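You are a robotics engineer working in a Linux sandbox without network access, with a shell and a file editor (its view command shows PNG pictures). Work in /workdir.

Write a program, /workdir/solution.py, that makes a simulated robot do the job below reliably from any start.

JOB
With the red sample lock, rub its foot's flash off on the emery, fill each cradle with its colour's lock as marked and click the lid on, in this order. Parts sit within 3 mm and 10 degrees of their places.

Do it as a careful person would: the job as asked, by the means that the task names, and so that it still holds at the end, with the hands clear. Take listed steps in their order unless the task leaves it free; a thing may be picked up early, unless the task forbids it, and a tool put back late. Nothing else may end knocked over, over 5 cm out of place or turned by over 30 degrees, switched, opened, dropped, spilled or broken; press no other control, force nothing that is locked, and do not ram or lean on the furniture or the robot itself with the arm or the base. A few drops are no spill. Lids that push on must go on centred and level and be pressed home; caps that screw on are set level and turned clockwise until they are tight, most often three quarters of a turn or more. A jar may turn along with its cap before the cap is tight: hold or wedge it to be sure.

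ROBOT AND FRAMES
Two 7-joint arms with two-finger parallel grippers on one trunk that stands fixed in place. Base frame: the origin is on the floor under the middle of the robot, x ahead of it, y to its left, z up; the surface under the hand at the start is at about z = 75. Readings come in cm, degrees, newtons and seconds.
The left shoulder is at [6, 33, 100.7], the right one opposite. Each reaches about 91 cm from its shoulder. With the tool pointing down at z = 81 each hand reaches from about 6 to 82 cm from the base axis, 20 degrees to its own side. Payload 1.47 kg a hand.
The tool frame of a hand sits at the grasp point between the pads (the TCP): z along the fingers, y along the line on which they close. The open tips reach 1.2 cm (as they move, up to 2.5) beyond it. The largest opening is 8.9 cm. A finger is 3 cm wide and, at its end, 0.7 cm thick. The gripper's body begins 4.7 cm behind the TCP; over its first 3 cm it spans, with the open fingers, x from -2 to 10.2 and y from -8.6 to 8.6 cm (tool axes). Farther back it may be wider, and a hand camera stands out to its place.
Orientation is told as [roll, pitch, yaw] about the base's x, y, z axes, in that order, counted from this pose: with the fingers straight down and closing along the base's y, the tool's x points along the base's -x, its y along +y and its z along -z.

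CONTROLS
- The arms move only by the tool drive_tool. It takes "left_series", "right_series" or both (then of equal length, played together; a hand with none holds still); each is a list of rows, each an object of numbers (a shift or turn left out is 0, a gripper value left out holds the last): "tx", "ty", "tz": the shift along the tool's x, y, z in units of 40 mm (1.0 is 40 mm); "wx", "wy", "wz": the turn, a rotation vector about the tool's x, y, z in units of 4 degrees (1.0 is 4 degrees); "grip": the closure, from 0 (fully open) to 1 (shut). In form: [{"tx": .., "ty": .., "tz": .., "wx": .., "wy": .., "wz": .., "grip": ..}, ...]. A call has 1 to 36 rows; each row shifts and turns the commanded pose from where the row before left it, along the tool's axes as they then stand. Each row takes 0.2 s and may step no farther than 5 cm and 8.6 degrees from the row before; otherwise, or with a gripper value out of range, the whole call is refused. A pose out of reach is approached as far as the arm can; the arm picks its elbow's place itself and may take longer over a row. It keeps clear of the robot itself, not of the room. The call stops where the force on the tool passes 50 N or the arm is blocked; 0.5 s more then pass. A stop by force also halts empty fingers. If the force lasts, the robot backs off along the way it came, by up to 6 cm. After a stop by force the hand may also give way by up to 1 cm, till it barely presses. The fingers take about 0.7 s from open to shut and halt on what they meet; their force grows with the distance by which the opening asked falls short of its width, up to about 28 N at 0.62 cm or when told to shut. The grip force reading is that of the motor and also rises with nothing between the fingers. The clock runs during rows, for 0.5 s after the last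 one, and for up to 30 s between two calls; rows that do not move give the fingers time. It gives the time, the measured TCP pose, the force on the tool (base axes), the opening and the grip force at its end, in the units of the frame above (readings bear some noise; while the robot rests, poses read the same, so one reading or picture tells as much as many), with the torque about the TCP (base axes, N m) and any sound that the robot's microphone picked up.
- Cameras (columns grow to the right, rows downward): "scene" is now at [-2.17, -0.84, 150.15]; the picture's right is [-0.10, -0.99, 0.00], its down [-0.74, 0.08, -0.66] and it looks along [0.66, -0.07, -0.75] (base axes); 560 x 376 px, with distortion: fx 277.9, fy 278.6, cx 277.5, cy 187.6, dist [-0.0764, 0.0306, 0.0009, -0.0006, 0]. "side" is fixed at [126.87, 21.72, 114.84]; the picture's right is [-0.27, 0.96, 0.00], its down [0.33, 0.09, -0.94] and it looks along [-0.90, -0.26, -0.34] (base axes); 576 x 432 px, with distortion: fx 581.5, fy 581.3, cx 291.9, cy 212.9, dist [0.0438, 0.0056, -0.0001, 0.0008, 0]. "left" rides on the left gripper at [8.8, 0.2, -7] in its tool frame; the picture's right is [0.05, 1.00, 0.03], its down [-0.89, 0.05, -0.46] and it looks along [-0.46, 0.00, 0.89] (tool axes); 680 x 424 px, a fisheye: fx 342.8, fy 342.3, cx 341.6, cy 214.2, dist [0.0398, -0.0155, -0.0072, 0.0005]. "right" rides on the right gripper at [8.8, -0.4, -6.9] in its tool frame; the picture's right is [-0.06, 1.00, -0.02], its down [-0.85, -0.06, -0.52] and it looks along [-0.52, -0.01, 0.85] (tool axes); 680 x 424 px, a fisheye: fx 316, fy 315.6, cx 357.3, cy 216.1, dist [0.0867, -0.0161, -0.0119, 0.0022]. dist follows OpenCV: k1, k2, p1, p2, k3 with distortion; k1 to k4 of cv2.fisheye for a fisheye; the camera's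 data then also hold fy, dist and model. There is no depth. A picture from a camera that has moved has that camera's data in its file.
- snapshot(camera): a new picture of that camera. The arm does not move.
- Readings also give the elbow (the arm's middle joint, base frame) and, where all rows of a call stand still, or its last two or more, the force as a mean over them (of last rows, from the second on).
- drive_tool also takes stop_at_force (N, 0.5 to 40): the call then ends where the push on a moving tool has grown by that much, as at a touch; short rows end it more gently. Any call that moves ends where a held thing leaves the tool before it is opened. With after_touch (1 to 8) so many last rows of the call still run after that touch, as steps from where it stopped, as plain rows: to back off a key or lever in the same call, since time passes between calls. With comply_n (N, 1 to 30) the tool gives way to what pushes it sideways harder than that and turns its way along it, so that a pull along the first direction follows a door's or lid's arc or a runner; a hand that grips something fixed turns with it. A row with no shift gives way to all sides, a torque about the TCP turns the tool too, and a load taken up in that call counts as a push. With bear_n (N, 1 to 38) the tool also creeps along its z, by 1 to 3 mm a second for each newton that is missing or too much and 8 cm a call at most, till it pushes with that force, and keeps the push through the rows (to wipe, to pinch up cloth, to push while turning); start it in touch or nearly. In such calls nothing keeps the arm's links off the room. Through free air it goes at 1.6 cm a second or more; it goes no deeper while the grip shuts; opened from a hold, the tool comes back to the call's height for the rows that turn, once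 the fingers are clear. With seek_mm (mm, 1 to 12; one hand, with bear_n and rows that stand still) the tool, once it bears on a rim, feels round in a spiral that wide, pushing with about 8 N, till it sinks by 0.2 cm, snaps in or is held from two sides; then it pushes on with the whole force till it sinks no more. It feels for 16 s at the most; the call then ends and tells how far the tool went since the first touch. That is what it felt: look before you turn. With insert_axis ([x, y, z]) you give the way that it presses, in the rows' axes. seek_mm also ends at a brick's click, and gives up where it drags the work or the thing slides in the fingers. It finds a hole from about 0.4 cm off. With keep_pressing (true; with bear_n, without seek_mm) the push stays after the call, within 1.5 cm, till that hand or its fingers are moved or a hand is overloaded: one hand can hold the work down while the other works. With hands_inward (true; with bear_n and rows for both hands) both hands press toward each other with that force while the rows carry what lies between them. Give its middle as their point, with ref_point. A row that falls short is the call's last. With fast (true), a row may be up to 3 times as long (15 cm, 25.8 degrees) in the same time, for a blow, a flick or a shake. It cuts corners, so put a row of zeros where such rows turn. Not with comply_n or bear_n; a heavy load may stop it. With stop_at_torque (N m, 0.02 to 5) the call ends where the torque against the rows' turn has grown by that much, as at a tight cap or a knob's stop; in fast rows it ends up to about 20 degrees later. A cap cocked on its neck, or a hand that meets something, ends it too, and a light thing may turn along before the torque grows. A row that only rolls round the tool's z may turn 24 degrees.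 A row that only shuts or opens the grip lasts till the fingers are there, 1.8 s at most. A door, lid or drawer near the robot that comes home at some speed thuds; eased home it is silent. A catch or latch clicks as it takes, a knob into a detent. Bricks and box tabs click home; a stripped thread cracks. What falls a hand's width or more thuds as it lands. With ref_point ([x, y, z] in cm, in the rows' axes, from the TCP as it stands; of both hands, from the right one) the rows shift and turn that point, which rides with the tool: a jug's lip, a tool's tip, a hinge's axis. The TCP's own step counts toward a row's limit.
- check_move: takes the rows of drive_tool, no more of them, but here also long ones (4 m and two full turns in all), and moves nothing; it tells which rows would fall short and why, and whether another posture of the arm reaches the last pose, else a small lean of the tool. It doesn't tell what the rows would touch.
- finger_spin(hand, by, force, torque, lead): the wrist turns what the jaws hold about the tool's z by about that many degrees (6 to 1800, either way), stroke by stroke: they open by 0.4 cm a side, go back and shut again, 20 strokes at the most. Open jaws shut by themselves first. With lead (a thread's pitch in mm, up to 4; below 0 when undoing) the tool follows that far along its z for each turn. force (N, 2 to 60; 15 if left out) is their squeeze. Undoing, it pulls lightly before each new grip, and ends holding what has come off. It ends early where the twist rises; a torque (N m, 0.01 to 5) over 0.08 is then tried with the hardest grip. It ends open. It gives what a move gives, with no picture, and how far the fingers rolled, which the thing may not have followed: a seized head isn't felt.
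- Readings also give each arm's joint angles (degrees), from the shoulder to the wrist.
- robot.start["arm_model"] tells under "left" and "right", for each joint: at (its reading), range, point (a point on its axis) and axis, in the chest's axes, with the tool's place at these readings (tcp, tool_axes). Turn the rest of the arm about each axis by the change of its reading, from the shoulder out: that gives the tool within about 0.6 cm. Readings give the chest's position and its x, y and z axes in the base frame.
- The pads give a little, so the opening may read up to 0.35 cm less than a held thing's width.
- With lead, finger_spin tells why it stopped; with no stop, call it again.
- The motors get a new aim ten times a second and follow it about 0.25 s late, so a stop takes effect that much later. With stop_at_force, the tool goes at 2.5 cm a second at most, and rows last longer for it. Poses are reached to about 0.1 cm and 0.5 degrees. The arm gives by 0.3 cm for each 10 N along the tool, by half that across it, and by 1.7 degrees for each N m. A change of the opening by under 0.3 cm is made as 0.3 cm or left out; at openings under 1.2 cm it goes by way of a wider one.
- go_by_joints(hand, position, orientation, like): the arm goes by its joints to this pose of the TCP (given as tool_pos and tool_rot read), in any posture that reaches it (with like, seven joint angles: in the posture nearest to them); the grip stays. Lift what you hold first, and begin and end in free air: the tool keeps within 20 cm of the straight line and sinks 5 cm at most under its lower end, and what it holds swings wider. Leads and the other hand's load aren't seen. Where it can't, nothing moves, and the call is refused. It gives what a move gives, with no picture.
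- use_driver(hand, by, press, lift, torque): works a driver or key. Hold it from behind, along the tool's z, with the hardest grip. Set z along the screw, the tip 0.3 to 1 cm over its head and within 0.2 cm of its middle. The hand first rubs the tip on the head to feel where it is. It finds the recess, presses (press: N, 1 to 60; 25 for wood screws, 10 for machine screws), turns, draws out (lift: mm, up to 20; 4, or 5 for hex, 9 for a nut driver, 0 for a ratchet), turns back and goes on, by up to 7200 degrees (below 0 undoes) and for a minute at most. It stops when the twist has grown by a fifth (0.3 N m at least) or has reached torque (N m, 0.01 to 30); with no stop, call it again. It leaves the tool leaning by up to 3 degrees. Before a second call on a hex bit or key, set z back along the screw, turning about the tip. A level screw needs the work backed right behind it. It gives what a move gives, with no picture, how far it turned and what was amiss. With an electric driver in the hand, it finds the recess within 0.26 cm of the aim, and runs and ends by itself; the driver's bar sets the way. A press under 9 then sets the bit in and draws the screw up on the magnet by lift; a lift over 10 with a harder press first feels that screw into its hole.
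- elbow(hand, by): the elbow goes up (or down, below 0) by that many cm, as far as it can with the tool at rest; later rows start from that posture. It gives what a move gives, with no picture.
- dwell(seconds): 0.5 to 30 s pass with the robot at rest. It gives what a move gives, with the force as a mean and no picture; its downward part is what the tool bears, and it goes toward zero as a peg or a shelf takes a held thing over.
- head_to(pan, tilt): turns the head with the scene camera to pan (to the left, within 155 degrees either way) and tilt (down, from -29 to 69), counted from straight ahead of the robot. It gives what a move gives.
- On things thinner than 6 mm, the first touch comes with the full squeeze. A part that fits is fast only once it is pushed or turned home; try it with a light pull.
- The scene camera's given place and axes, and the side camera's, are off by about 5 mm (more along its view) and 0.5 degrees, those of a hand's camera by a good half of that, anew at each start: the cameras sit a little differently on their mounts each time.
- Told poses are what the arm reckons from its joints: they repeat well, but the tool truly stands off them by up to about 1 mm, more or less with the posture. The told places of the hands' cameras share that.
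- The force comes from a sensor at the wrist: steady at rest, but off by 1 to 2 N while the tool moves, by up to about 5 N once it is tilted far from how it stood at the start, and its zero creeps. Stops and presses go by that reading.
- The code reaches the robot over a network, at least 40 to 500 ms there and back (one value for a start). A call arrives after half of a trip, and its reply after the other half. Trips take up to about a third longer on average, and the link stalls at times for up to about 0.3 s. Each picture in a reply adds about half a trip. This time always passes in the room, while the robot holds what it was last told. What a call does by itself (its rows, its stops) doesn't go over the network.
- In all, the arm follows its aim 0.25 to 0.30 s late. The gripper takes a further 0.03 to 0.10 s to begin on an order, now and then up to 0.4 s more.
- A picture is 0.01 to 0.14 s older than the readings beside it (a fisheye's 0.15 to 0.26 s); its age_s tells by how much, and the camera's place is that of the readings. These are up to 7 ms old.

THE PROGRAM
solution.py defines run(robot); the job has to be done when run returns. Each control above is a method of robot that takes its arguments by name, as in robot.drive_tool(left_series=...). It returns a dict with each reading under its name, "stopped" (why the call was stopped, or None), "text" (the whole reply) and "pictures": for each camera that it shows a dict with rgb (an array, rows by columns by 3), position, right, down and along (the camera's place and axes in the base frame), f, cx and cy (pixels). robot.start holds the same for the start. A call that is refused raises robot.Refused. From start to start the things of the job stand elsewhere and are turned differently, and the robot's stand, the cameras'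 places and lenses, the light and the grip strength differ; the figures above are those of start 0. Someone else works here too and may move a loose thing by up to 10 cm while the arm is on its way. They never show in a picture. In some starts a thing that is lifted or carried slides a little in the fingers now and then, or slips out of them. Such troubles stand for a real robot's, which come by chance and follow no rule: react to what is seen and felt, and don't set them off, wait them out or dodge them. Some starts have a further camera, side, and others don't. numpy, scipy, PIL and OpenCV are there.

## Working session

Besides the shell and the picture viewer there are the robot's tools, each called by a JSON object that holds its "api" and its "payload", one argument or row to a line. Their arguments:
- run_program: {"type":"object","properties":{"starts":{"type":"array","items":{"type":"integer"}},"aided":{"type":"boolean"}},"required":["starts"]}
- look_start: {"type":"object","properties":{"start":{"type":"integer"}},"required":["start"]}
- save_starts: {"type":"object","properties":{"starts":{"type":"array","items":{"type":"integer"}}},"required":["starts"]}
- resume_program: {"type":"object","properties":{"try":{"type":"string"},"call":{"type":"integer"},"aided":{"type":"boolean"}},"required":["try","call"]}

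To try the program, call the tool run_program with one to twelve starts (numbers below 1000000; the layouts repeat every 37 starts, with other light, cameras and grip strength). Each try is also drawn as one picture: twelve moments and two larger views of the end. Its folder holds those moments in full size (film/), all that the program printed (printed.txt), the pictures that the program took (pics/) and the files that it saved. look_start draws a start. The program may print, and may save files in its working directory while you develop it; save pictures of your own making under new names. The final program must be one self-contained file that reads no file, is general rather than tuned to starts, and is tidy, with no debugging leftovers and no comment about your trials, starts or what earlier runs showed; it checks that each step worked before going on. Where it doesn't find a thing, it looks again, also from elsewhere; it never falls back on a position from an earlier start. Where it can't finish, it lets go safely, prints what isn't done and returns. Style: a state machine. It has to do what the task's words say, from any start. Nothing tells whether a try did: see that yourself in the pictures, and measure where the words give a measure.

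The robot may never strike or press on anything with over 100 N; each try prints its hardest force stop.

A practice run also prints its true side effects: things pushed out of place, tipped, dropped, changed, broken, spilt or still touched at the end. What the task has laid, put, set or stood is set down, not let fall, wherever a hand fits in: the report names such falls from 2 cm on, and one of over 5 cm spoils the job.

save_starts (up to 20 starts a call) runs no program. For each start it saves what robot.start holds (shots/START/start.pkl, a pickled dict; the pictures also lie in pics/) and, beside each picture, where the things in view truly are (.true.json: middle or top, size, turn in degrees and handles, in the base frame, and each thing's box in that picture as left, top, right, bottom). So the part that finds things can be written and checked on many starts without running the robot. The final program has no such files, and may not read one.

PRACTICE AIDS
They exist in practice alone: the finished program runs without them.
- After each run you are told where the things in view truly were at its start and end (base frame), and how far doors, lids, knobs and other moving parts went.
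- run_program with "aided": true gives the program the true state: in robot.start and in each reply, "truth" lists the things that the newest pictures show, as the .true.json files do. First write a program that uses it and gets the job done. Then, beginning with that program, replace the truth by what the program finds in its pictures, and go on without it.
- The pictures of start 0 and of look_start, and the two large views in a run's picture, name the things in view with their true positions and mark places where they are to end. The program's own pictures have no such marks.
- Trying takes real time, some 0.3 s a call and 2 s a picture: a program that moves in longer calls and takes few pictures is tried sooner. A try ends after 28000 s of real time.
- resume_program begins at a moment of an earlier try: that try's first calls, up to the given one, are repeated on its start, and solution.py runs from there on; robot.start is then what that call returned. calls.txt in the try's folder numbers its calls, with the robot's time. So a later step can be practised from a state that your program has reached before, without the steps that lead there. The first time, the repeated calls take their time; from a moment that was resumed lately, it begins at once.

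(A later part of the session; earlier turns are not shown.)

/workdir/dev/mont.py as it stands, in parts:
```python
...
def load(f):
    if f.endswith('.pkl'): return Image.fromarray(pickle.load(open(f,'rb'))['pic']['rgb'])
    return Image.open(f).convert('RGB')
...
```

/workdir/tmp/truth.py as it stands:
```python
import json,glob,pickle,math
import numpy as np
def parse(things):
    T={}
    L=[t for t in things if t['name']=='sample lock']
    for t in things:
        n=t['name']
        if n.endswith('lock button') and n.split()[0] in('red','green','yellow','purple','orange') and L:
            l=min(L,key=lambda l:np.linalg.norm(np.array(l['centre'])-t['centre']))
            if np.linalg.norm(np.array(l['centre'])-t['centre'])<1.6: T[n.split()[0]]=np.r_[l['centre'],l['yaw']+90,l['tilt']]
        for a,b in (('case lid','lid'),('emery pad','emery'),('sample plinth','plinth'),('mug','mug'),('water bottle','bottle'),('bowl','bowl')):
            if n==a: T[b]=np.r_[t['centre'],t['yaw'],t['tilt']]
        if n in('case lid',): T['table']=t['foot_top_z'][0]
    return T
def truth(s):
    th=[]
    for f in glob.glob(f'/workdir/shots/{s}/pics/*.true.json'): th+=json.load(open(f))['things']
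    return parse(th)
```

```bash
cd /workdir && cat src/e_bench.py src/f_job.py; cat dev/dbg.py; cat tmp/lib.py tmp/sh.py
```

```text
# ---------------------------------------------------------------- grasps
# A grasp is the tool's position and axes in the frame of the thing, and a cost.

def leaning_grasp(flip, tilt, corner_x, corner_z, width, cost, roll=0):
    """A grasp across the thing, given by where the fingertips' lowest corners are."""
    axes = downward(flip, tilt)
    offset = [corner_x, 0, corner_z] - axes @ [1.5 if tilt < 0 else -1.5, 0, tip_length(width)]
    pivot = UP * LOCK_RADIUS
    return turn('x', roll) @ (offset - pivot + UP * abs(roll) * 0.03) + pivot, turn('x', roll) @ axes, cost


def grasps_for(name):
    """A thing's grasps; the first one of a lock leaves its foot standing out, for rubbing."""
    if name == 'lid':
        grasps, width, depth, floor = [], SIZES['lid'][1], 1.4, 0.7
        variants = [(middle, 0, abs(middle) * 0.6) for middle in (0, -2, 2, -4, 4)]
    else:
        width, depth, floor = 2 * LOCK_RADIUS, 0.5, 0.0
        grasps = [leaning_grasp(180, -6, 2.38, floor, width, 9.0)]
        variants = [(-0.25, 0, 0.0), (-0.25, -7, 4.0), (-0.25, 7, 4.0)]
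    for flip, tilt, (middle, roll, cost) in itertools.product((0, 180), (0, 12, -12, 22, -22, 32, 42, 52), variants):
        slope = math.tan(math.radians(abs(tilt))) + 1e-9
        corner = (min(depth / slope, 3) - depth * slope) / 2 * (-1 if (tilt < 0) != (flip > 0) else 1)
        grasps.append(leaning_grasp(flip, tilt, middle + corner, floor, width, cost + (tilt / 25) ** 2, roll))
    return tuple(np.array(column) for column in zip(*grasps))


def pose_at(place, offsets, axes):
    return to_world(place, offsets), turn('z', place[3]) @ axes


# ---------------------------------------------------------------- the bench

class Bench:
    """What is known of the things on the table, and how the working arm moves among them."""

    def __init__(self, robot):
        readings = dict(robot.start)
        self.arms = {side: Arm(robot, side, readings) for side in ('left', 'right')}
        self.arm = None
        self.table = ROUGH_TABLE
        self.places = {}  # of the things that lie or stand free on the table
        self.held = None  # the held thing's name, and the tool's position and axes in its frame
        head = robot.start['pictures']['scene']
        gaze = np.array(head['along'])
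        self.centre = head['position'] + gaze * (self.table - head['position'][2]) / gaze[2]

    def room(self, arm, joints, width, ignore=()):
        """For each posture, how far each of the arm's balls is over whatever is under it."""
        middles, radii = arm.chain.balls(joints, width)
        ground = np.full(middles.shape[:2], self.table)
        for name, place in self.places.items():
            if name not in ignore:
                over = gap_to(name, place, middles) < 0.7 * radii + 1.2
                ground[over] = np.maximum(ground[over], place[2] + SIZES[name][2])
        return middles[..., 2] - radii - ground

    def rate(self, arm, positions, axes, width, margin, ignore=()):
        """The costs of poses: infinite where out of reach or too near something, and higher where
        the arm is cramped or comes low beyond the job's things, among whatever else stands there."""
        joints, reached = arm.chain.inverse(positions, axes)
        known = [footprint(name, place) for name, place in self.places.items()]
        known += [self.centre] + [each.chain.shoulder for each in self.arms.values()]
        walls = ConvexHull(np.vstack(known)[:, :2]).equations
        middles, radii = arm.chain.balls(joints, width)
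        beyond = (middles[..., :2] @ walls[:, :2].T + walls[:, 2]).max(2) + radii
        costs = np.maximum(beyond - 0.6 * (middles[..., 2] - self.table), 0).max(1) / 4
        slack = np.degrees(np.minimum(joints - arm.chain.low, arm.chain.high - joints))
        costs += np.maximum(1 - slack / 15, 0).sum(1)
        fits = self.room(arm, joints, width, ignore)[:, 6:].min(1) > margin
        return np.where(reached & fits, costs, np.inf), joints

    def travel(self, position, axes):
        """Go to a pose the way the joints would, raised wherever that is needed to clear things."""
        arm = self.arm
        goal = arm.chain.inverse(position[None], axes[None])[0][0]
        path = np.linspace(arm.joints, goal, math.ceil(np.degrees(np.abs(goal - arm.joints)).max() / 5) + 2)
        tcp, tool, _, _ = arm.chain.forward(path)
        tcp += np.linspace(arm.position - tcp[0], position - tcp[-1], len(path))
        tips = arm.chain.balls(path, arm.width)[0][:, :6, 2].min(1)
        lift = np.maximum(1.0 - self.room(arm, path, arm.width).min(1), self.table + HOVER - tips).clip(0)
        arm.follow([*zip(tcp + np.outer(lift, UP), tool), (position, axes)])
        if not self.held and abs(arm.joints[2]) > 0.25 and \
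                self.room(arm, np.linspace(arm.joints, goal, 9), arm.width).min() > 1.2:
            arm.jump(position, axes)

    def perch(self):
        """The pose, high over the work, by which the working arm comes and goes."""
        shoulder = self.arm.chain.shoulder
        bearing = heading(self.centre - shoulder)
        reach = np.clip(np.linalg.norm((self.centre - shoulder)[:2]), 42, 58)
        return to_world(np.r_[shoulder[:2], ROUGH_TABLE + 32, bearing], [reach, 0, 0]), downward(bearing + 180)

    def park(self, arm):
        outward = np.sign(arm.chain.shoulder[1])
        if arm is self.arm:
            self.travel(*self.perch())
        else:
            arm.move(np.maximum(arm.position, [-np.inf, -np.inf, ROUGH_TABLE + 32]))
        arm.jump(np.array([30, 45 * outward, ROUGH_TABLE + 32]), downward(110 * outward))
        self.arm = None

    def use(self, arm):
        """Make this the working arm; the other one waits out of its way."""
        if self.arm is not arm:
            if self.arm:
                self.park(self.arm)
            self.arm = arm
            arm.open_to(NARROW)
            arm.jump(*self.perch())

    def look_at(self, points, distance, sight=-UP, yaw=None):
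        """Take a picture of these points from a good pose, looking along `sight` if the arm can."""
        arm, target = self.arm, points.mean(0)
        last, camera = arm.last_view, arm.last_view.from_tool()
        yaws, tilts, ups, rights = np.transpose(list(itertools.product(
            range(-180, 180, 15), (-20, 0, 20), (22, 12, 2), (-25, 0, 25))))
        axes = turn('z', yaws[:, None]) @ TOOL_DOWN @ turn('y', tilts[:, None])
        sights = (axes @ camera.axes @ turn('xy', np.c_[ups, rights]))[..., 2]
        over_tips = (axes @ (camera.origin - box((-1.5, 1.5), [0], [2.5])).T)[:, 2].max(1)
        distances = np.maximum(distance, (self.table + HOVER + over_tips - target[2]) / -sights[:, 2])
        positions = target - sights * distances[:, None] - axes @ camera.origin
        shown = last.shows(last.project((points - positions[:, None]) @ axes @ last.tool_axes.T + last.tool_pos))
        costs, joints = self.rate(arm, positions, axes, arm.width, 1.5)
        costs += np.degrees(np.arccos(np.clip(sights @ sight, -1, 1))) / 10 + distances / 3 + np.abs(rights) / 50
        costs += 25 * (1 - shown.mean(1))
        costs += np.abs(joints - arm.joints).max(1) / 2 if yaw is None else np.abs(wrap(yaws - yaw)) / 15
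        best = costs.argmin()
        if costs[best] == np.inf:
            raise Setback('no pose gives a view')
        self.travel(positions[best], axes[best])
        return arm.look()

    def grasp_costs(self, arm, name, place, on=None):
        """The cost of each of a thing's grasps, were it at this place (and on that other thing)."""
        offsets, axes, _ = grasps_for(name)
        width = WIDE if name == 'lid' else NARROW
        positions, axes = pose_at(place, offsets, axes)
        costs, joints = self.rate(arm, positions, axes, width, 0.5, (name,))
        costs[~arm.chain.inverse(positions + UP * HOVER, axes)[1]] = np.inf
        tips = arm.chain.balls(joints, width)[0][:, :6]
        for other, there in self.places.items():
            if other not in (name, on):
                costs += 25 * np.maximum(0.4 - gap_to(other, there, tips).min(1), 0)
        return costs

    def free_places(self, name, worktop):
        """Places within the worktop to set a thing down on, as near as may be to either arm or both."""
        walls = ConvexHull(worktop[:, :2]).equations
        spots = box(*[np.arange(worktop[:, k].min(), worktop[:, k].max()) for k in (0, 1)], [self.table])
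        free = (spots[:, :2] @ walls[:, :2].T + walls[:, 2]).max(1) < -SIZES[name][1]
        for other, place in self.places.items():
            if other != name:
                free &= gap_to(other, place, spots) > SIZES[name][0] / 2 + 2.5
        if not free.any():
            return []
        left, right = (np.linalg.norm(spots[free] - arm.chain.shoulder, axis=1) for arm in self.arms.values())
        picks = {np.abs(reach - 55).argmin() for reach in (left, right, np.maximum(left, right))}
        return [np.r_[spots[free][pick], yaw] for pick in picks for yaw in range(0, 360, 30)]

    def route(self, name, goal_costs, worktop):
        """The arm and grasp with which to take a thing, and the place where it has to be set down
        and taken anew (None if one grasp serves both ends). `goal_costs` rates an arm's grasps at the goal."""
        arms, own = list(self.arms.values()), grasps_for(name)[2]
        here = np.array([self.grasp_costs(arm, name, self.places[name]) + own + 1.5 * (arm is not self.arm)
                         for arm in arms])
        goal = np.array([goal_costs(arm) for arm in arms])
        options = [(here + goal, None)]
        if (here + goal).min() > here.min() + (goal + own).min() + 4:
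            for place in self.free_places(name, worktop):
                between = np.array([self.grasp_costs(arm, name, place) for arm in arms])
                options.append((here + between + (between + goal + own).min() + 4, place))
        costs, place = min(options, key=lambda option: option[0].min())
        if costs.min() == np.inf:
            raise Setback(f'no way to carry the {name}')
        side, grasp = np.unravel_index(costs.argmin(), costs.shape)
        return arms[side], grasp, place

    def carry(self, place, height):
        """Bring the held thing over a place."""
        position, axes = pose_at(place, *self.held[1:])
        self.travel(position + UP * height, axes)
        self.check_hold()

    def check_hold(self):
        if abs(self.arm.width - SIZES[self.held[0]][1]) > 0.3:
            raise Setback(f'the {self.held[0]} is not in the hand')

    def lower(self, place, gap):
        """Lower the held thing from `gap` over a place until it touches; gives how high over it that was."""
        position, axes = pose_at(place, *self.held[1:])
        self.arm.approach(position + UP * gap, axes)
        self.arm.touch(gap + 0.4)
        self.check_hold()
        return self.arm.position[2] - position[2]

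    def let_go(self):
        self.arm.open_to(WIDE if self.held[0] == 'lid' else NARROW - 0.2)
        self.held = None
        self.arm.move(self.arm.position + UP * HOVER)

    def set_down(self, place):
        self.carry(place, HOVER)
        self.lower(place, 0.8)
        self.places[self.held[0]] = place
        self.let_go()


# ---------------------------------------------------------------- the job

class Job(Bench):
    """The state machine. Each state is a method that returns the next state."""

    def __init__(self, robot):
        super().__init__(robot)
        self.robot = robot
        self.order = None  # the cradles' colours along the plinth's +x
        self.hues = dict(HUES)
        self.worktop = None  # points that are known to be on the table
        self.rubs, self.filled = 0, []

    # ------------------------------------------------------------ finding things

    def calibrate(self):
        arm = self.arm
        for yaw in (None, 90, -90, 180, 45, -45):
            if arm.calibrated:
                return
            arm.open_to(NARROW)
            views = [self.look_at(self.centre[None], 16, yaw=yaw)]
            arm.open_to(8.89)
            views.append(arm.look())
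            arm.open_to(NARROW)
            error, support = fit_camera(views)
            log('calib', arm.side, error, support)
            if support > 0.5:
                arm.camera_error, arm.calibrated = error, True
        raise Setback('the camera does not make out the fingers')

    def wide_looks(self, middle):
        """Pictures from high up: turning over one spot first, then all round it."""
        area = box((-8, 8), (-8, 8), [0]) + middle
        for yaw in (None, 90, -90, 180):
            yield self.look_at(area, 28, yaw=yaw)
        for bearing in (90, -90, 180, 135, -135, 0, 45, -45):
            yield self.look_at(area + turn('z', bearing) @ [15, 0, 0], 35)

    def loose_locks(self, view):
        plinth = self.places['plinth']
        return [(hue, place) for hue, place in spot_locks(view, self.table)
                if 0 < gap_to('plinth', plinth, place[:3]) < 30]

    def spot(self, view, name, guess):
        """A thing's rough place in this view, or None."""
        if name == 'plinth':
            readings = [reading for reading in spot_plinth(view, self.table) if self.order in (None, reading[1])]
            return readings[0][0] if readings else None
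        if name in HUES:
            loose = [colour for colour in HUES if colour not in self.filled]
            alike = [place for hue, place in self.loose_locks(view) if abs(wrap(hue - self.hues[name])) < 25
                     and name == min(loose, key=lambda colour: abs(wrap(hue - self.hues[colour])))]
            return min(alike, key=lambda place: np.linalg.norm(place[:3] - guess), default=None)
        place, score = spot_block(view, self.table, name)
        log('block', name, place, score)
        return place if score > 0.42 else None

    def shape_of(self, name):
        if name == 'plinth':
            return plinth_shape(self.order, self.filled)
        return lid_shape() if name == 'lid' else lock_shape(MIXES[name])

    def refine(self, view, name, rough):
        """A thing's exact place in a close view, or None if its outline isn't there."""
        if name in HUES:
            place, support, lead = fit_lock(view, name, rough)
            log('lock', name, place, support, lead)
            return place if support > 0.4 and lead > 0.06 else None
        if name == 'emery' or self.order is None:
            return rough
        place, support = fit_shape(view, self.shape_of(name), rough, (14, 8, 5, 3, 2), name == 'plinth')
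        log('fit', name, place, support)
        return place if support > 0.35 else None

    def locate(self, name):
        """Find a thing anew from close by, looking round from farther off while it isn't there."""
        guess = self.places.get(name, self.places.get('plinth', self.centre))[:3]
        wide, yaws = self.wide_looks(guess), itertools.cycle((None, None, 90, -90, 180, 45, -135))
        for _ in range(20):
            before = self.places.get(name)
            if before is None:
                view = next(wide, None)
                if view is None:
                    break
            else:
                points = footprint(name, before, 5)
                points += np.sign(points - before[:3]) * 0.8 + UP * SIZES[name][2] / 2
                view = self.look_at(points, 12 if name in HUES else 20, yaw=next(yaws))
            found = self.spot(view, name, guess)
            settled = found is not None and before is not None and np.linalg.norm((found - before)[:2]) < 2.5
            if settled:
                found = self.refine(view, name, found)
            self.places.pop(name, None)
            if found is not None:
                self.places[name] = found
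                if settled:
                    return view
        raise Setback(f'the {name} is not to be seen')

    def read_plinth(self):
        """Read the cradles' colours and the marked side, and take the table's height from the plinth."""
        view = self.locate('plinth')
        (other, _), (place, order) = sorted(spot_plinth(view, self.table), key=lambda row: lettering(view, row[0]))[-2:]
        marked = lettering(view, place) > 2 * lettering(view, other)
        log('letters', lettering(view, place), lettering(view, other), order)
        place, support = fit_shape(view, plinth_shape(order, []), place, (14, 8, 5, 3, 2), True)
        if not marked or support < 0.4:
            self.look_at(place[None, :3], 20, yaw=heading(self.arm.axes[:, 1]))
            raise Setback("the plinth's marks can't be read")
        self.places['plinth'], self.order, self.table = place, order, place[2]

    def find_locks(self):
        """Look round until five locks are seen, and tell their colours from each other."""
        seen = []
        for view in self.wide_looks((self.centre + self.places['plinth'][:3]) / 2):
            seen += [(hue, place) for hue, place in self.loose_locks(view)
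                     if all(np.linalg.norm((place - other)[:2]) > 1.5 for _, other in seen)]
            for name in {'emery', 'lid'} - set(self.places):
                found = self.spot(view, name, None)
                if found is not None:
                    self.places[name] = found
            misses = wrap(np.subtract.outer(list(HUES.values()), [hue for hue, _ in seen]))
            colours, matches = linear_sum_assignment(misses ** 2)
            if (np.abs(misses[colours, matches]) < (16, 16, 20, 35, 35)[:len(colours)]).sum() == len(HUES):
                for colour, match in zip(HUES, matches):
                    self.hues[colour], self.places[colour] = seen[match]
                log('hues', list(self.hues.values()), len(seen))
                return
        raise Setback('not all locks are to be seen')

    # ------------------------------------------------------------ handling

    def second_look(self, name):
        """From just over a thing, make sure that it is still there and refine its place."""
        before = self.places[name]
        place, support = fit_shape(self.arm.look(), self.shape_of(name), before, free_height=name == 'plinth')
        log('second', name, place - before, support)
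        if support < 0.3 or np.linalg.norm((place - before)[:3]) > 0.8:
            raise Setback(f'the {name} is no longer where it was')
        self.places[name] = place
        return place

    def pick(self, name, grasp):
        arm = self.arm
        offset, axes, _ = (column[grasp] for column in grasps_for(name))
        arm.open_to(WIDE if name == 'lid' else NARROW)
        self.travel(*pose_at(self.places[name], offset + UP * HOVER, axes))
        place = self.second_look(name)
        if name == 'lid':
            arm.approach(*pose_at(place, offset, axes))
        else:
            arm.approach(*pose_at(place, offset + UP * 0.4, axes))
            arm.touch(0.8)
            height = to_local(place, arm.position)[2] - offset[2]
            log('table', height)
            if height > 0.3:
                raise Setback(f'the fingers do not get down beside the {name}')
        arm.drive([{'grip': 1.0}])
        self.held = name, offset + [to_local(place, arm.position)[0] - offset[0], 0, 0], axes
        self.origin = self.places.pop(name)
        self.check_hold()
        arm.look()
        arm.move(arm.position + UP * HOVER)
        self.check_hold()

    def take(self, name, goal_costs):
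        """Take a thing so that it can be brought to its goal, shifting it first if need be."""
        for _ in range(3):
            self.locate(name)
            arm, grasp, stopover = self.route(name, goal_costs, self.worktop)
            log('route', name, arm.side, grasp, stopover)
            self.use(arm)
            self.calibrate()
            self.pick(name, grasp)
            if stopover is None:
                return grasp
            self.set_down(stopover)
        raise Setback(f'no good grasp of the {name}')

    def rub_pose(self, arm):
        """The best pose with the red lock's foot on the middle of the emery, and its cost."""
        offset, axes, _ = (column[0] for column in grasps_for('red'))
        foot = axes.T @ ([LOCK_DRUMS[0][0], 0, LOCK_RADIUS] - offset)
        axes = np.array([downward(yaw, RUB_TILT) for yaw in range(0, 360, 6)])
        positions = self.places['emery'][:3] + UP * (SIZES['emery'][2] + 0.1) - axes @ foot
        costs = sum(self.rate(arm, positions + shift, axes, 1.05, 0.2, ('red',))[0]
                    for shift in (axes[..., 1] * 2, axes[..., 1] * -2, UP * 3)) / 3
        best = costs.argmin()
        return positions[best], axes[best], costs[best]

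    def feel(self, point, yaw):
        """Touch down on a point with the shut fingertips; gives how high over it they met something."""
        arm = self.arm
        options = list(itertools.product((0, 180, 30, 150, 210, 330, 60, 120, 240, 300, 90, 270), (0, 15, -15, 30, 45)))
        axes = np.array([downward(yaw + swing, tilt) for swing, tilt in options])
        positions = np.array([point - each @ [-1.5 * np.sign(tilt), 0, tip_length(0)]
                              for each, (_, tilt) in zip(axes, options)])
        costs, joints = self.rate(arm, positions + UP, axes, 0, 1.5)
        costs += [abs(wrap(swing, 180)) / 30 + abs(tilt) / 20 for swing, tilt in options]
        best = (costs + np.abs(joints - arm.joints).max(1)).argmin()
        if costs[best] == np.inf:
            raise Setback('no pose to touch down from')
        arm.open_to(0)
        self.travel(positions[best] + UP * 2, axes[best])
        arm.touch(2.9)
        return arm.position[2] - positions[best][2]

    # ------------------------------------------------------------ states

    def prepare(self):
        for arm in self.arms.values():
            self.park(arm)
        return self.survey

    def survey(self):
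        self.use(self.arms['left' if self.centre[1] > -25 else 'right'])
        self.calibrate()
        self.read_plinth()
        self.find_locks()
        for name in ('lid', 'emery'):
            if name not in self.places:
                self.locate(name)
        self.worktop = np.vstack([footprint(name, place) for name, place in self.places.items()])
        return self.rub

    def rub(self):
        self.locate('emery')
        self.inspect()
        only_first = np.r_[-9, np.full(len(grasps_for('red')[2]) - 1, np.inf)]
        self.take('red', lambda arm: only_first + self.rub_pose(arm)[2])
        arm = self.arm
        position, axes, _ = self.rub_pose(arm)
        self.travel(position + UP * 3, axes)
        self.check_hold()
        log('rubq', np.degrees(arm.joints), self.room(arm, arm.joints[None], arm.width).min())
        rgb, seen = arm.look().sample(footprint('emery', self.places['emery'], 15)[None] + UP * SIZES['emery'][2])
        log('dark', (rgb[seen][:, 2] < 0.75).mean(), seen.mean())
        arm.approach(position + UP * 0.8, axes)
        if not arm.touch(1.4, 2):
            raise Setback('the emery is not under the lock')
        log('rubtouch', arm.position - position)
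        stroke = [{'ty': 0.15}] * 3 + [{'ty': -0.15}] * 6 + [{'ty': 0.15}] * 3
        for _ in range(12):
            reply = arm.bear(stroke * 3, RUB_FORCE)
            self.check_hold()
        log('rubend', arm.position - position, arm.force, reply['stopped'])
        arm.move(position + UP * 4, axes)
        self.set_down(self.origin)
        self.rubs += 1
        return self.inspect

    def inspect(self):
        self.locate('red')
        place = self.places['red']
        view = self.look_at(footprint('red', place) + UP * LOCK_RADIUS, 12, turn('z', place[3]) @ [0.77, 0, -0.64])
        place, support = fit_shape(view, self.shape_of('red'), place)
        log('flash', flash_left(view, place), support, to_local(place, view.origin))
        return self.fill

    def fill(self):
        waiting = [colour for colour in HUES if colour not in self.filled]
        if not waiting:
            return self.cover
        colour = min(waiting, key=lambda each: np.linalg.norm(
            self.places.get(each, self.centre)[:3] - self.arm.chain.shoulder))
        cradle = seat(self.order.index(colour))

        def goal():
            plinth = self.places['plinth']
            return np.r_[to_world(plinth, cradle[:3]), plinth[3] + cradle[3]]

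        _, axes, costs = grasps_for(colour)
        unfit = np.where((np.abs(axes[:, 2, 1]) > 0.01) | (np.arange(len(costs)) == 0), np.inf, 0)
        self.take(colour, lambda arm: self.grasp_costs(arm, colour, goal(), 'plinth') + unfit)
        self.carry(goal(), HOVER - SEAT)
        self.second_look('plinth')
        height = self.lower(goal(), 1.2)
        self.let_go()
        self.arm.look()
        top = self.feel(to_world(goal(), [-0.3, 0, 2 * LOCK_RADIUS]), goal()[3])
        log('placed', colour, height, top)
        self.arm.move(self.arm.position + UP * 2)
        self.arm.open_to(NARROW)
        self.filled.append(colour)
        return self.fill

    def cover(self):
        def goals():
            return [self.places['plinth'] + [0, 0, LID_HOME, flip] for flip in (0, 180)]

        def costs(arm):
            return np.array([self.grasp_costs(arm, 'lid', goal, 'plinth') for goal in goals()])

        self.locate('plinth')
        grasp = self.take('lid', lambda arm: costs(arm).min(0))
        way = costs(self.arm)[:, grasp].argmin()
        self.carry(goals()[way], 2.8)
        self.arm.look()
        height = self.lower(goals()[way], 1.2)
        self.arm.look()
        log('lid', height)
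        if height > 0.3:
            z = self.arm.position[2]
            reply = self.arm.bear([{}] * 4, 4, seek_mm=3)
            log('seek', self.arm.position[2] - z, reply['text'][-200:])
        self.let_go()
        return self.press

    def press(self):
        plinth = self.places['plinth']
        top = plinth[:3] + UP * (LID_HOME + SIZES['lid'][2])
        log('lidtop', self.feel(top, plinth[3]))
        for force in (10, 16, 24, 31, 38):
            reply = self.arm.bear([{}] * 8, force)
            log('press', force, reply.get('heard'), self.arm.force)
            if reply.get('heard'):
                break
        self.arm.move(self.arm.position + UP * 3)
        log('lidtop', self.feel(top, plinth[3]))
        self.arm.move(self.arm.position + UP * 3)
        return self.finish

    def finish(self):
        self.park(self.arm)

    def run(self):
        state = self.prepare
        while state:
            state = state()


def run(robot):
    Job(robot).run()


# ---- debugging
import pickle
_S = {'n': 0, 'job': None, 'f': open('log.txt', 'w')}
def _fmt(a):
    if isinstance(a, (float, np.floating)): return '%.2f' % a
    if isinstance(a, (np.ndarray, list, tuple)): return '[' + ' '.join(_fmt(x) for x in a) + ']'
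    return str(a)
def log(*a):
    print('#%d' % (_S['n'] - 1), *[_fmt(x) for x in a], file=_S['f'], flush=True)
def _look(self):
    d = self.robot.snapshot(camera=self.side); j = _S['job']
    import inspect
    who = [f.function for f in inspect.stack(0)[1:6] if f.function not in ('look_at', 'run', '_run')][:2]
    pickle.dump(dict(pic=d['pictures'][self.side], pos=self.position, axes=self.axes, width=self.width, err=self.camera_error,
                     truth=parse(d.get('truth') or []), side=self.side, held=j.held, places=dict(j.places), table=j.table,
                     filled=list(j.filled)), open('%03d_%s.pkl' % (_S['n'], '-'.join(who)), 'wb'))
    _S['n'] += 1
    self.last_view = self._view(d['pictures'][self.side])
    return self.last_view
Arm.look = _look
def run(robot):
    _S['job'] = Job(robot)
    _S['job'].run()
import sys,glob,pickle,time; sys.path[:0]=['/workdir/dev','/workdir/tmp']
for f in sorted(glob.glob('/workdir/src/*.py')): exec(compile(open(f).read(),f,'exec'))
from truth import *
from mont import *
np.set_printoptions(suppress=True,linewidth=170,precision=2)
def loadv(f):
    d=pickle.load(open(f,'rb')); return View(d['pic'],d['pos'],d['axes'],d['width']).corrected(d.get('err',np.zeros(6))),d
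def tablez(T):
    for k in T:
        if k in HUES: return T[k][2]-.53
    return T.get('table',75)
def u8(x): return np.clip(x*200,0,255).astype(np.uint8)
def log(*a): pass
exec(open('tmp/lib.py').read())
mont([u8(loadv(glob.glob('runs/'+f+'*.pkl')[0])[0].rgb) for f in sys.argv[1:]],cols=3,k=.66)
```

```bash
cd /workdir && cat runs/017_start4/log.txt; echo ------; cat runs/017_start0/log.txt; ls runs/017_start0; tail -20 runs/017_start0/printed.txt; tail -30 runs/017_start0/calls.txt | cut -c1-200
```

```text
#1 calib left [0.17 -0.23 -0.18 0.04 0.08 -0.00] 0.80
#3 letters 0.03 0.00 [green yellow red purple orange]
#4 block lid [52.43 9.90 75.85 90.00] 0.40
#4 block emery [50.97 55.26 75.85 145.00] 0.70
#5 block lid [34.76 38.69 75.85 95.00] 0.12
#5 hues [358.95 21.02 50.39 135.14 252.09] 5
#6 block lid [18.91 41.24 75.85 85.00] 0.10
#7 block lid [34.62 42.41 75.85 90.00] 0.12
#8 block lid [33.79 33.21 75.85 115.00] 0.12
#9 block lid [52.86 9.90 75.85 90.00] 0.38
#10 block lid [52.52 9.53 75.85 115.00] 0.45
#11 block lid [52.48 9.22 75.85 100.00] 0.77
#11 fit lid [52.61 9.43 75.85 101.85] 0.55
#12 block emery [50.44 55.55 75.85 145.00] 0.85
#13 lock red [54.53 45.67 75.85 35.57] 0.61 0.11
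#14 flash 0.19 0.66 [-9.13 1.70 9.83]
#15 lock red [54.59 45.69 75.85 35.78] 0.51 0.06
#15 route red left 0 None
#16 second red [-0.07 -0.00 0.00 -0.43] 0.74
#16 table -0.03
#17 rubq [22.20 53.70 -31.30 89.90 -34.00 86.90 134.80] 3.69
#18 dark 0.70 0.13
#18 rubtouch [0.01 0.04 -0.03]
#18 rubend [-0.05 0.00 -0.51] [-1.60 -2.20 6.20] None
#19 lock red [54.95 46.05 75.85 34.80] 0.82 0.25
#20 flash 0.10 0.82 [-11.22 -0.01 9.88]
#21 lock green [44.05 29.62 75.85 11.07] 0.83 0.28
#21 route green left 25 None
#22 second green [-0.03 -0.03 0.00 0.12] 0.77
#22 table -0.03
#24 second plinth [0.07 0.02 0.01 -0.24] 0.67
#25 placed green 0.39 -0.12
#26 lock orange [44.46 36.92 75.85 65.81] 0.86 0.24
#26 route orange left 25 None
#27 second orange [-0.09 -0.04 0.00 0.38] 0.74
#27 table -0.02
#29 second plinth [-0.01 0.04 -0.06 0.41] 0.65
#30 placed orange 0.44 -0.03
#31 lock yellow [46.20 18.18 75.85 289.44] 0.70 0.16
#31 route yellow left 1 None
#32 second yellow [-0.06 -0.05 0.00 0.83] 0.79
#32 table -0.03
#34 second plinth [-0.08 -0.13 -0.00 -0.03] 0.66
#35 placed yellow 0.45 -0.05
#36 lock purple [48.92 46.92 75.85 311.71] 0.77 0.24
#36 route purple left 1 None
#37 second purple [0.02 -0.01 0.00 -0.08] 0.83
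#37 table -0.00
#39 second plinth [-0.02 0.04 0.00 -0.19] 0.62
#40 placed purple 0.44 -0.05
#41 lock red [54.97 46.05 75.85 34.76] 0.87 0.29
#41 route red left 28 None
#42 second red [0.01 0.03 0.00 0.13] 0.83
#42 table -0.03
#44 second plinth [0.14 0.05 0.01 0.12] 0.50
#45 placed red 0.27 -0.05
#46 fit plinth [55.59 34.31 75.78 -42.12] 0.71
#47 block lid [52.56 9.80 75.85 100.00] 0.70
#47 fit lid [52.72 9.41 75.85 101.92] 0.60
#47 route lid left 0 None
#48 second lid [-0.02 0.01 0.00 -0.12] 0.80
#51 lid 0.58
#51 seek -0.35 
the left tool went since the first touch: [0.14, -0.29, -0.35]
chest position: [-0.01, 0.02, 100.7]
chest axes: [[1.0, 0.0, 0.0001], [0.0, 1.0, 0.0], [-0.0001, 0.0, 1.0]]
head pan, tilt: [20.5, 50.5]
#51 lidtop 0.14
#51 press 10 None [-3.20 0.50 8.90]
#51 press 16 snap [-6.30 0.50 16.10]
#51 lidtop 0.01
------
#1 calib left [-0.10 0.14 -0.08 0.03 0.03 0.22] 0.59
#3 letters 0.03 0.00 [green yellow red purple orange]
#4 block emery [53.99 -32.47 75.15 50.00] 0.36
#4 block lid [53.79 -16.29 75.15 90.00] 0.48
#5 block emery [85.93 8.24 75.15 145.00] 0.63
#5 hues [2.32 22.98 56.81 138.55 252.04] 5
#6 block emery [86.05 8.25 75.15 145.00] 0.70
#7 lock red [73.08 15.53 75.15 27.97] 0.47 0.01
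#9 lock red [73.06 15.56 75.15 27.86] 0.48 0.00
#11 lock red [72.99 15.51 75.15 27.64] 0.58 0.09
#12 flash 0.11 0.67 [-10.02 -0.32 10.71]
#13 lock red [73.04 15.52 75.15 -151.62] 0.49 0.01
#15 lock red [73.04 15.54 75.15 -151.54] 0.46 0.02
#17 lock red [73.02 15.49 75.15 27.50] 0.48 0.10
#17 route red left 1 [56.09 -4.29 75.15 0.00]
#18 second red [-0.11 -0.03 0.00 0.55] 0.75
#18 table -0.10
#20 lock red [56.18 -4.37 75.15 359.23] 0.58 0.10
#20 route red left 0 None
#21 second red [0.20 0.08 0.00 1.15] 0.75
#21 table -0.08
#22 rubq [55.20 89.20 -75.90 69.80 -34.90 -8.80 116.90] 3.51
#23 dark 0.61 0.16
#23 rubtouch [0.03 -0.03 0.08]
#23 rubend [0.14 0.43 -0.71] [-0.50 4.00 7.30] None
#24 lock red [57.13 -4.31 75.15 0.16] 0.78 0.22
#25 flash 0.10 0.87 [-9.92 0.09 10.66]
#26 lock red [57.04 -4.34 75.15 359.69] 0.83 0.30
#26 route red left 1 [56.09 -4.29 75.15 30.00]
#27 second red [-0.05 -0.07 0.00 0.56] 0.85
#27 table -0.07
#29 lock red [56.12 -4.36 75.15 29.60] 0.78 0.19
#29 route red left 10 None
#30 second red [-0.01 -0.02 0.00 0.08] 0.75
#30 table -0.10
#32 second plinth [0.03 -0.01 0.05 0.20] 0.61
#33 placed red 0.12 -0.22
#34 lock orange [61.54 2.03 75.15 51.97] 0.78 0.21
#34 route orange left 10 None
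#35 second orange [-0.08 -0.04 0.00 -0.15] 0.84
#35 table -0.10
#37 second plinth [-0.08 -0.00 -0.10 0.07] 0.66
#38 placed orange 0.23 -0.11
#39 lock yellow [67.32 3.23 75.15 270.44] 0.66 0.22
#39 route yellow left 1 [56.09 -4.29 75.15 60.00]
#40 second yellow [-0.02 0.05 0.00 -0.17] 0.85
#40 table -0.11
#42 lock yellow [56.09 -4.39 75.15 60.04] 0.77 0.22
#42 route yellow left 16 None
#43 second yellow [0.03 -0.00 0.00 -0.06] 0.81
#43 table -0.12
#45 second plinth [0.05 0.12 -0.08 0.12] 0.55
#46 placed yellow 0.32 -0.02
#47 lock purple [71.15 7.24 75.15 325.28] 0.71 0.27
#47 route purple left 28 [56.09 -4.29 75.15 0.00]
#48 second purple [0.12 0.06 0.00 -0.21] 0.78
#48 table -0.09
#50 lock purple [56.11 -4.25 75.15 359.66] 0.78 0.30
#50 route purple left 10 None
#51 second purple [-0.14 -0.07 0.00 0.25] 0.60
#51 table -0.11
#53 second plinth [-0.01 -0.08 0.04 -0.20] 0.68
#54 placed purple 0.29 -0.06
#55 lock green [64.20 -7.57 75.15 330.04] 0.80 0.32
#55 route green left 28 [56.09 -4.29 75.15 60.00]
#56 second green [-0.00 -0.01 0.00 -0.23] 0.85
#56 table -0.07
#58 lock green [56.17 -4.28 75.15 59.85] 0.76 0.25
#58 route green left 16 None
#59 second green [-0.04 -0.09 0.00 0.50] 0.89
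#59 table -0.12
#61 second plinth [-0.04 -0.03 -0.08 0.04] 0.57
#62 placed green 0.37 0.05
#63 fit plinth [76.02 -2.67 75.00 -125.28] 0.70
#64 block lid [53.46 -15.95 75.15 90.00] 0.86
#64 fit lid [53.44 -16.03 75.15 91.57] 0.72
#64 route lid right 15 None
#66 calib right [-0.09 0.09 -0.01 0.06 0.08 0.36] 0.72
#67 second lid [-0.08 -0.01 0.00 -0.22] 0.54
000_calibrate-survey.pkl
001_calibrate-survey.pkl
002_wide_looks-locate.pkl
003_locate-read_plinth.pkl
004_wide_looks-find_locks.pkl
005_wide_looks-find_locks.pkl
006_locate-rub.pkl
007_locate-inspect.pkl
008_wide_looks-locate.pkl
009_locate-inspect.pkl
010_wide_looks-locate.pkl
011_locate-inspect.pkl
012_inspect-rub.pkl
013_locate-take.pkl
014_wide_looks-locate.pkl
015_locate-take.pkl
016_wide_looks-locate.pkl
017_locate-take.pkl
018_second_look-pick.pkl
019_pick-take.pkl
020_locate-take.pkl
021_second_look-pick.pkl
022_pick-take.pkl
023_rub-<module>.pkl
024_locate-inspect.pkl
025_inspect-<module>.pkl
026_locate-take.pkl
027_second_look-pick.pkl
028_pick-take.pkl
029_locate-take.pkl
030_second_look-pick.pkl
031_pick-take.pkl
032_second_look-fill.pkl
033_fill-<module>.pkl
034_locate-take.pkl
035_second_look-pick.pkl
036_pick-take.pkl
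037_second_look-fill.pkl
038_fill-<module>.pkl
039_locate-take.pkl
040_second_look-pick.pkl
041_pick-take.pkl
042_locate-take.pkl
043_second_look-pick.pkl
044_pick-take.pkl
045_second_look-fill.pkl
046_fill-<module>.pkl
047_locate-take.pkl
048_second_look-pick.pkl
049_pick-take.pkl
050_locate-take.pkl
051_second_look-pick.pkl
052_pick-take.pkl
053_second_look-fill.pkl
054_fill-<module>.pkl
055_locate-take.pkl
056_second_look-pick.pkl
057_pick-take.pkl
058_locate-take.pkl
059_second_look-pick.pkl
060_pick-take.pkl
061_second_look-fill.pkl
062_fill-<module>.pkl
063_locate-cover.pkl
064_locate-take.pkl
065_calibrate-take.pkl
066_calibrate-take.pkl
067_second_look-pick.pkl
068_pick-take.pkl
069_cover-<module>.pkl
calls.txt
film
film.png
log.txt
pics
printed.txt
solution.py
Traceback (most recent call last):
  File "solution.py", line 1164, in run
    _S['job'].run()
    ~~~~~~~~~~~~~^^
  File "solution.py", line 1121, in run
    state = state()
  File "solution.py", line 1091, in cover
    height = self.lower(goals()[way], 1.2)
  File "solution.py", line 775, in lower
    self.arm.approach(position + UP * gap, axes)
    ~~~~~~~~~~~~~~~~~^^^^^^^^^^^^^^^^^^^^^^^^^^^
  File "solution.py", line 553, in approach
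    raise Setback('something is in the way')
<run_path>.Setback: something is in the way
369 706.7 s snapshot
370 710.6 s drive_tool
371 710.8 s snapshot
372 715.0 s drive_tool
373 717.8 s go_by_joints
374 719.0 s drive_tool
375 721.8 s go_by_joints
376 725.8 s drive_tool
377 725.9 s snapshot
378 727.5 s drive_tool
379 727.6 s snapshot
380 729.2 s drive_tool
381 730.5 s drive_tool
382 735.5 s drive_tool
383 736.8 s go_by_joints
384 737.0 s snapshot
385 737.9 s drive_tool
386 738.8 s drive_tool
387 741.5 s drive_tool
388 742.4 s drive_tool
389 743.3 s drive_tool
390 744.9 s drive_tool
391 745.0 s snapshot
392 746.2 s drive_tool
393 754.2 s drive_tool
394 755.5 s drive_tool
395 755.6 s snapshot
396 756.8 s drive_tool
397 757.7 s drive_tool
398 759.5 s drive_tool
```

```bash
cd /workdir && ls runs | tail -30; cat tmp/truth.py; cat dev/mont.py; nproc; free -g
```

```text
002_start4
004_start4
005_start4
006_start4
007_start4
008_start4
009_start4
010_start4
011_start4
012_start4
013_start4
014_start4
015_start0
015_start1
016_start12
016_start16
016_start18
016_start22
016_start6
016_start8
017_start0
017_start4
import json,glob,pickle,math
import numpy as np
def parse(things):
    T={}
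    L=[t for t in things if t['name']=='sample lock']
    for t in things:
        n=t['name']
        if n.endswith('lock button') and n.split()[0] in('red','green','yellow','purple','orange') and L:
            l=min(L,key=lambda l:np.linalg.norm(np.array(l['centre'])-t['centre']))
            if np.linalg.norm(np.array(l['centre'])-t['centre'])<1.6: T[n.split()[0]]=np.r_[l['centre'],l['yaw']+90,l['tilt']]
        for a,b in (('case lid','lid'),('emery pad','emery'),('sample plinth','plinth'),('mug','mug'),('water bottle','bottle'),('bowl','bowl')):
            if n==a: T[b]=np.r_[t['centre'],t['yaw'],t['tilt']]
        if n in('case lid',): T['table']=t['foot_top_z'][0]
    return T
def truth(s):
    th=[]
    for f in glob.glob(f'/workdir/shots/{s}/pics/*.true.json'): th+=json.load(open(f))['things']
    return parse(th)
import sys,pickle
from PIL import Image
import numpy as np
def load(f):
    if f.endswith('.pkl'): return Image.fromarray(pickle.load(open(f,'rb'))['pic']['rgb'])
    return Image.open(f).convert('RGB')
def mont(fs,cols=2,crop=None,k=1,out='/workdir/tmp/m.png'):
    ims=[load(f) if isinstance(f,str) else Image.fromarray(f) for f in fs]
    if crop: ims=[i.crop(crop) for i in ims]
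    ims=[i.resize((int(i.width*k),int(i.height*k)),Image.BICUBIC) for i in ims]
    w=max(i.width for i in ims);h=max(i.height for i in ims)
    W=Image.new('RGB',(w*cols,h*((len(ims)+cols-1)//cols)))
    for n,i in enumerate(ims): W.paste(i,(w*(n%cols),h*(n//cols)))
    W.save(out)
2
               total        used        free      shared  buff/cache   available
Mem:               3           0           3           0           0           3
Swap:              0           0           0
```

View /workdir/runs/017_start0/film.png

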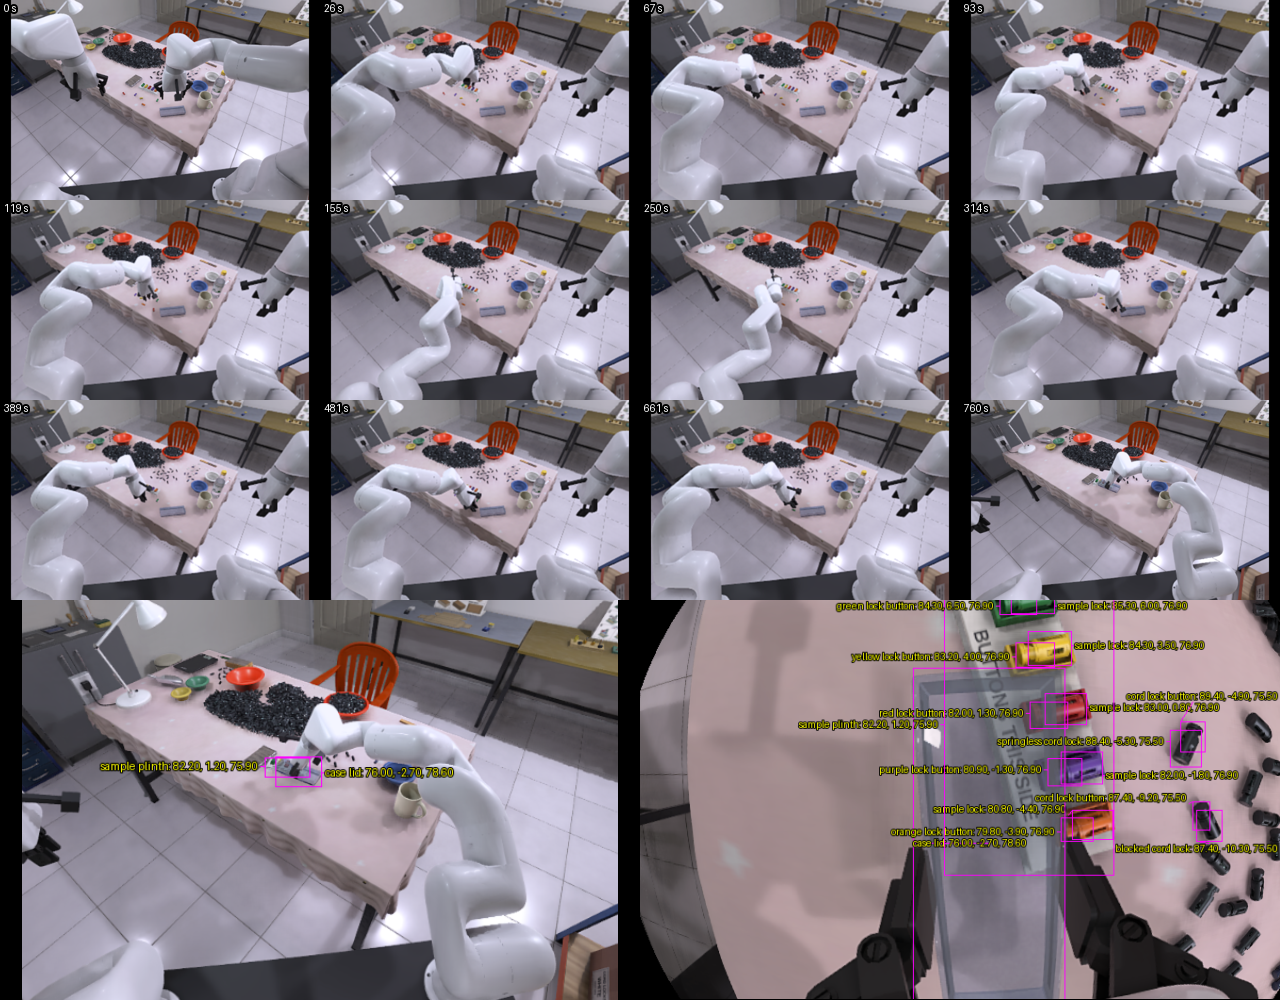

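```bash
cd /workdir && cat > tmp/t1.py <<'E'
exec(open('tmp/lib.py').read())
for f in sorted(glob.glob('runs/017_start0/*.pkl')):
    d=pickle.load(open(f,'rb')); T=d['truth']
    print(f[16:],{k:T[k] for k in ('plinth','emery') if k in T})
E
python3 tmp/t1.py | tail -14; python3 tmp/t1.py | head -8;  python3 tmp/sh.py 017_start0/063 017_start0/065 017_start0/067 017_start0/068 017_start0/069 017_start0/023 017_start4/049 017_start4/050 017_start4/051
```

```text
056_second_look-pick.pkl {'plinth': array([  75.9,   -2.7,   75.9, -125. ,    0. ])}
057_pick-take.pkl {'plinth': array([  75.9,   -2.7,   75.9, -125. ,    0. ])}
058_locate-take.pkl {'plinth': array([  75.9,   -2.7,   75.9, -125. ,    0. ])}
059_second_look-pick.pkl {'plinth': array([  75.9,   -2.7,   75.9, -125. ,    0. ])}
060_pick-take.pkl {'plinth': array([  75.9,   -2.7,   75.9, -125. ,    0. ])}
061_second_look-fill.pkl {'plinth': array([  75.9,   -2.7,   75.9, -125. ,    0. ]), 'emery': array([  86. ,    8.5,   75.7, -133. ,    0. ])}
062_fill-<module>.pkl {'plinth': array([  75.9,   -2.7,   75.9, -125. ,    0. ]), 'emery': array([  86. ,    8.5,   75.7, -133. ,    0. ])}
063_locate-cover.pkl {'plinth': array([  75.9,   -2.7,   75.9, -125. ,    0. ]), 'emery': array([  86. ,    8.5,   75.7, -133. ,    0. ])}
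064_locate-take.pkl {'plinth': array([  75.9,   -2.7,   75.9, -125. ,    0. ])}
065_calibrate-take.pkl {'plinth': array([  75.9,   -2.7,   75.9, -125. ,    0. ])}
066_calibrate-take.pkl {'plinth': array([  75.9,   -2.7,   75.9, -125. ,    0. ])}
067_second_look-pick.pkl {'plinth': array([  75.9,   -2.7,   75.9, -125. ,    0. ])}
068_pick-take.pkl {'plinth': array([  75.9,   -2.7,   75.9, -125. ,    0. ])}
069_cover-<module>.pkl {'plinth': array([  82.2,    1.2,   75.9, -113. ,    0. ])}
000_calibrate-survey.pkl {'plinth': array([  75.9,   -2.7,   75.9, -125. ,    0. ])}
001_calibrate-survey.pkl {'plinth': array([  75.9,   -2.7,   75.9, -125. ,    0. ])}
002_wide_looks-locate.pkl {'plinth': array([  75.9,   -2.7,   75.9, -125. ,    0. ])}
003_locate-read_plinth.pkl {'plinth': array([  75.9,   -2.7,   75.9, -125. ,    0. ]), 'emery': array([  86. ,    8.5,   75.7, -133. ,    0. ])}
004_wide_looks-find_locks.pkl {'plinth': array([  75.9,   -2.7,   75.9, -125. ,    0. ])}
005_wide_looks-find_locks.pkl {'plinth': array([  75.9,   -2.7,   75.9, -125. ,    0. ]), 'emery': array([  86. ,    8.5,   75.7, -133. ,    0. ])}
006_locate-rub.pkl {'plinth': array([  75.9,   -2.7,   75.9, -125. ,    0. ]), 'emery': array([  86. ,    8.5,   75.7, -133. ,    0. ])}
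007_locate-inspect.pkl {'plinth': array([  75.9,   -2.7,   75.9, -125. ,    0. ]), 'emery': array([  86. ,    8.5,   75.7, -133. ,    0. ])}
```

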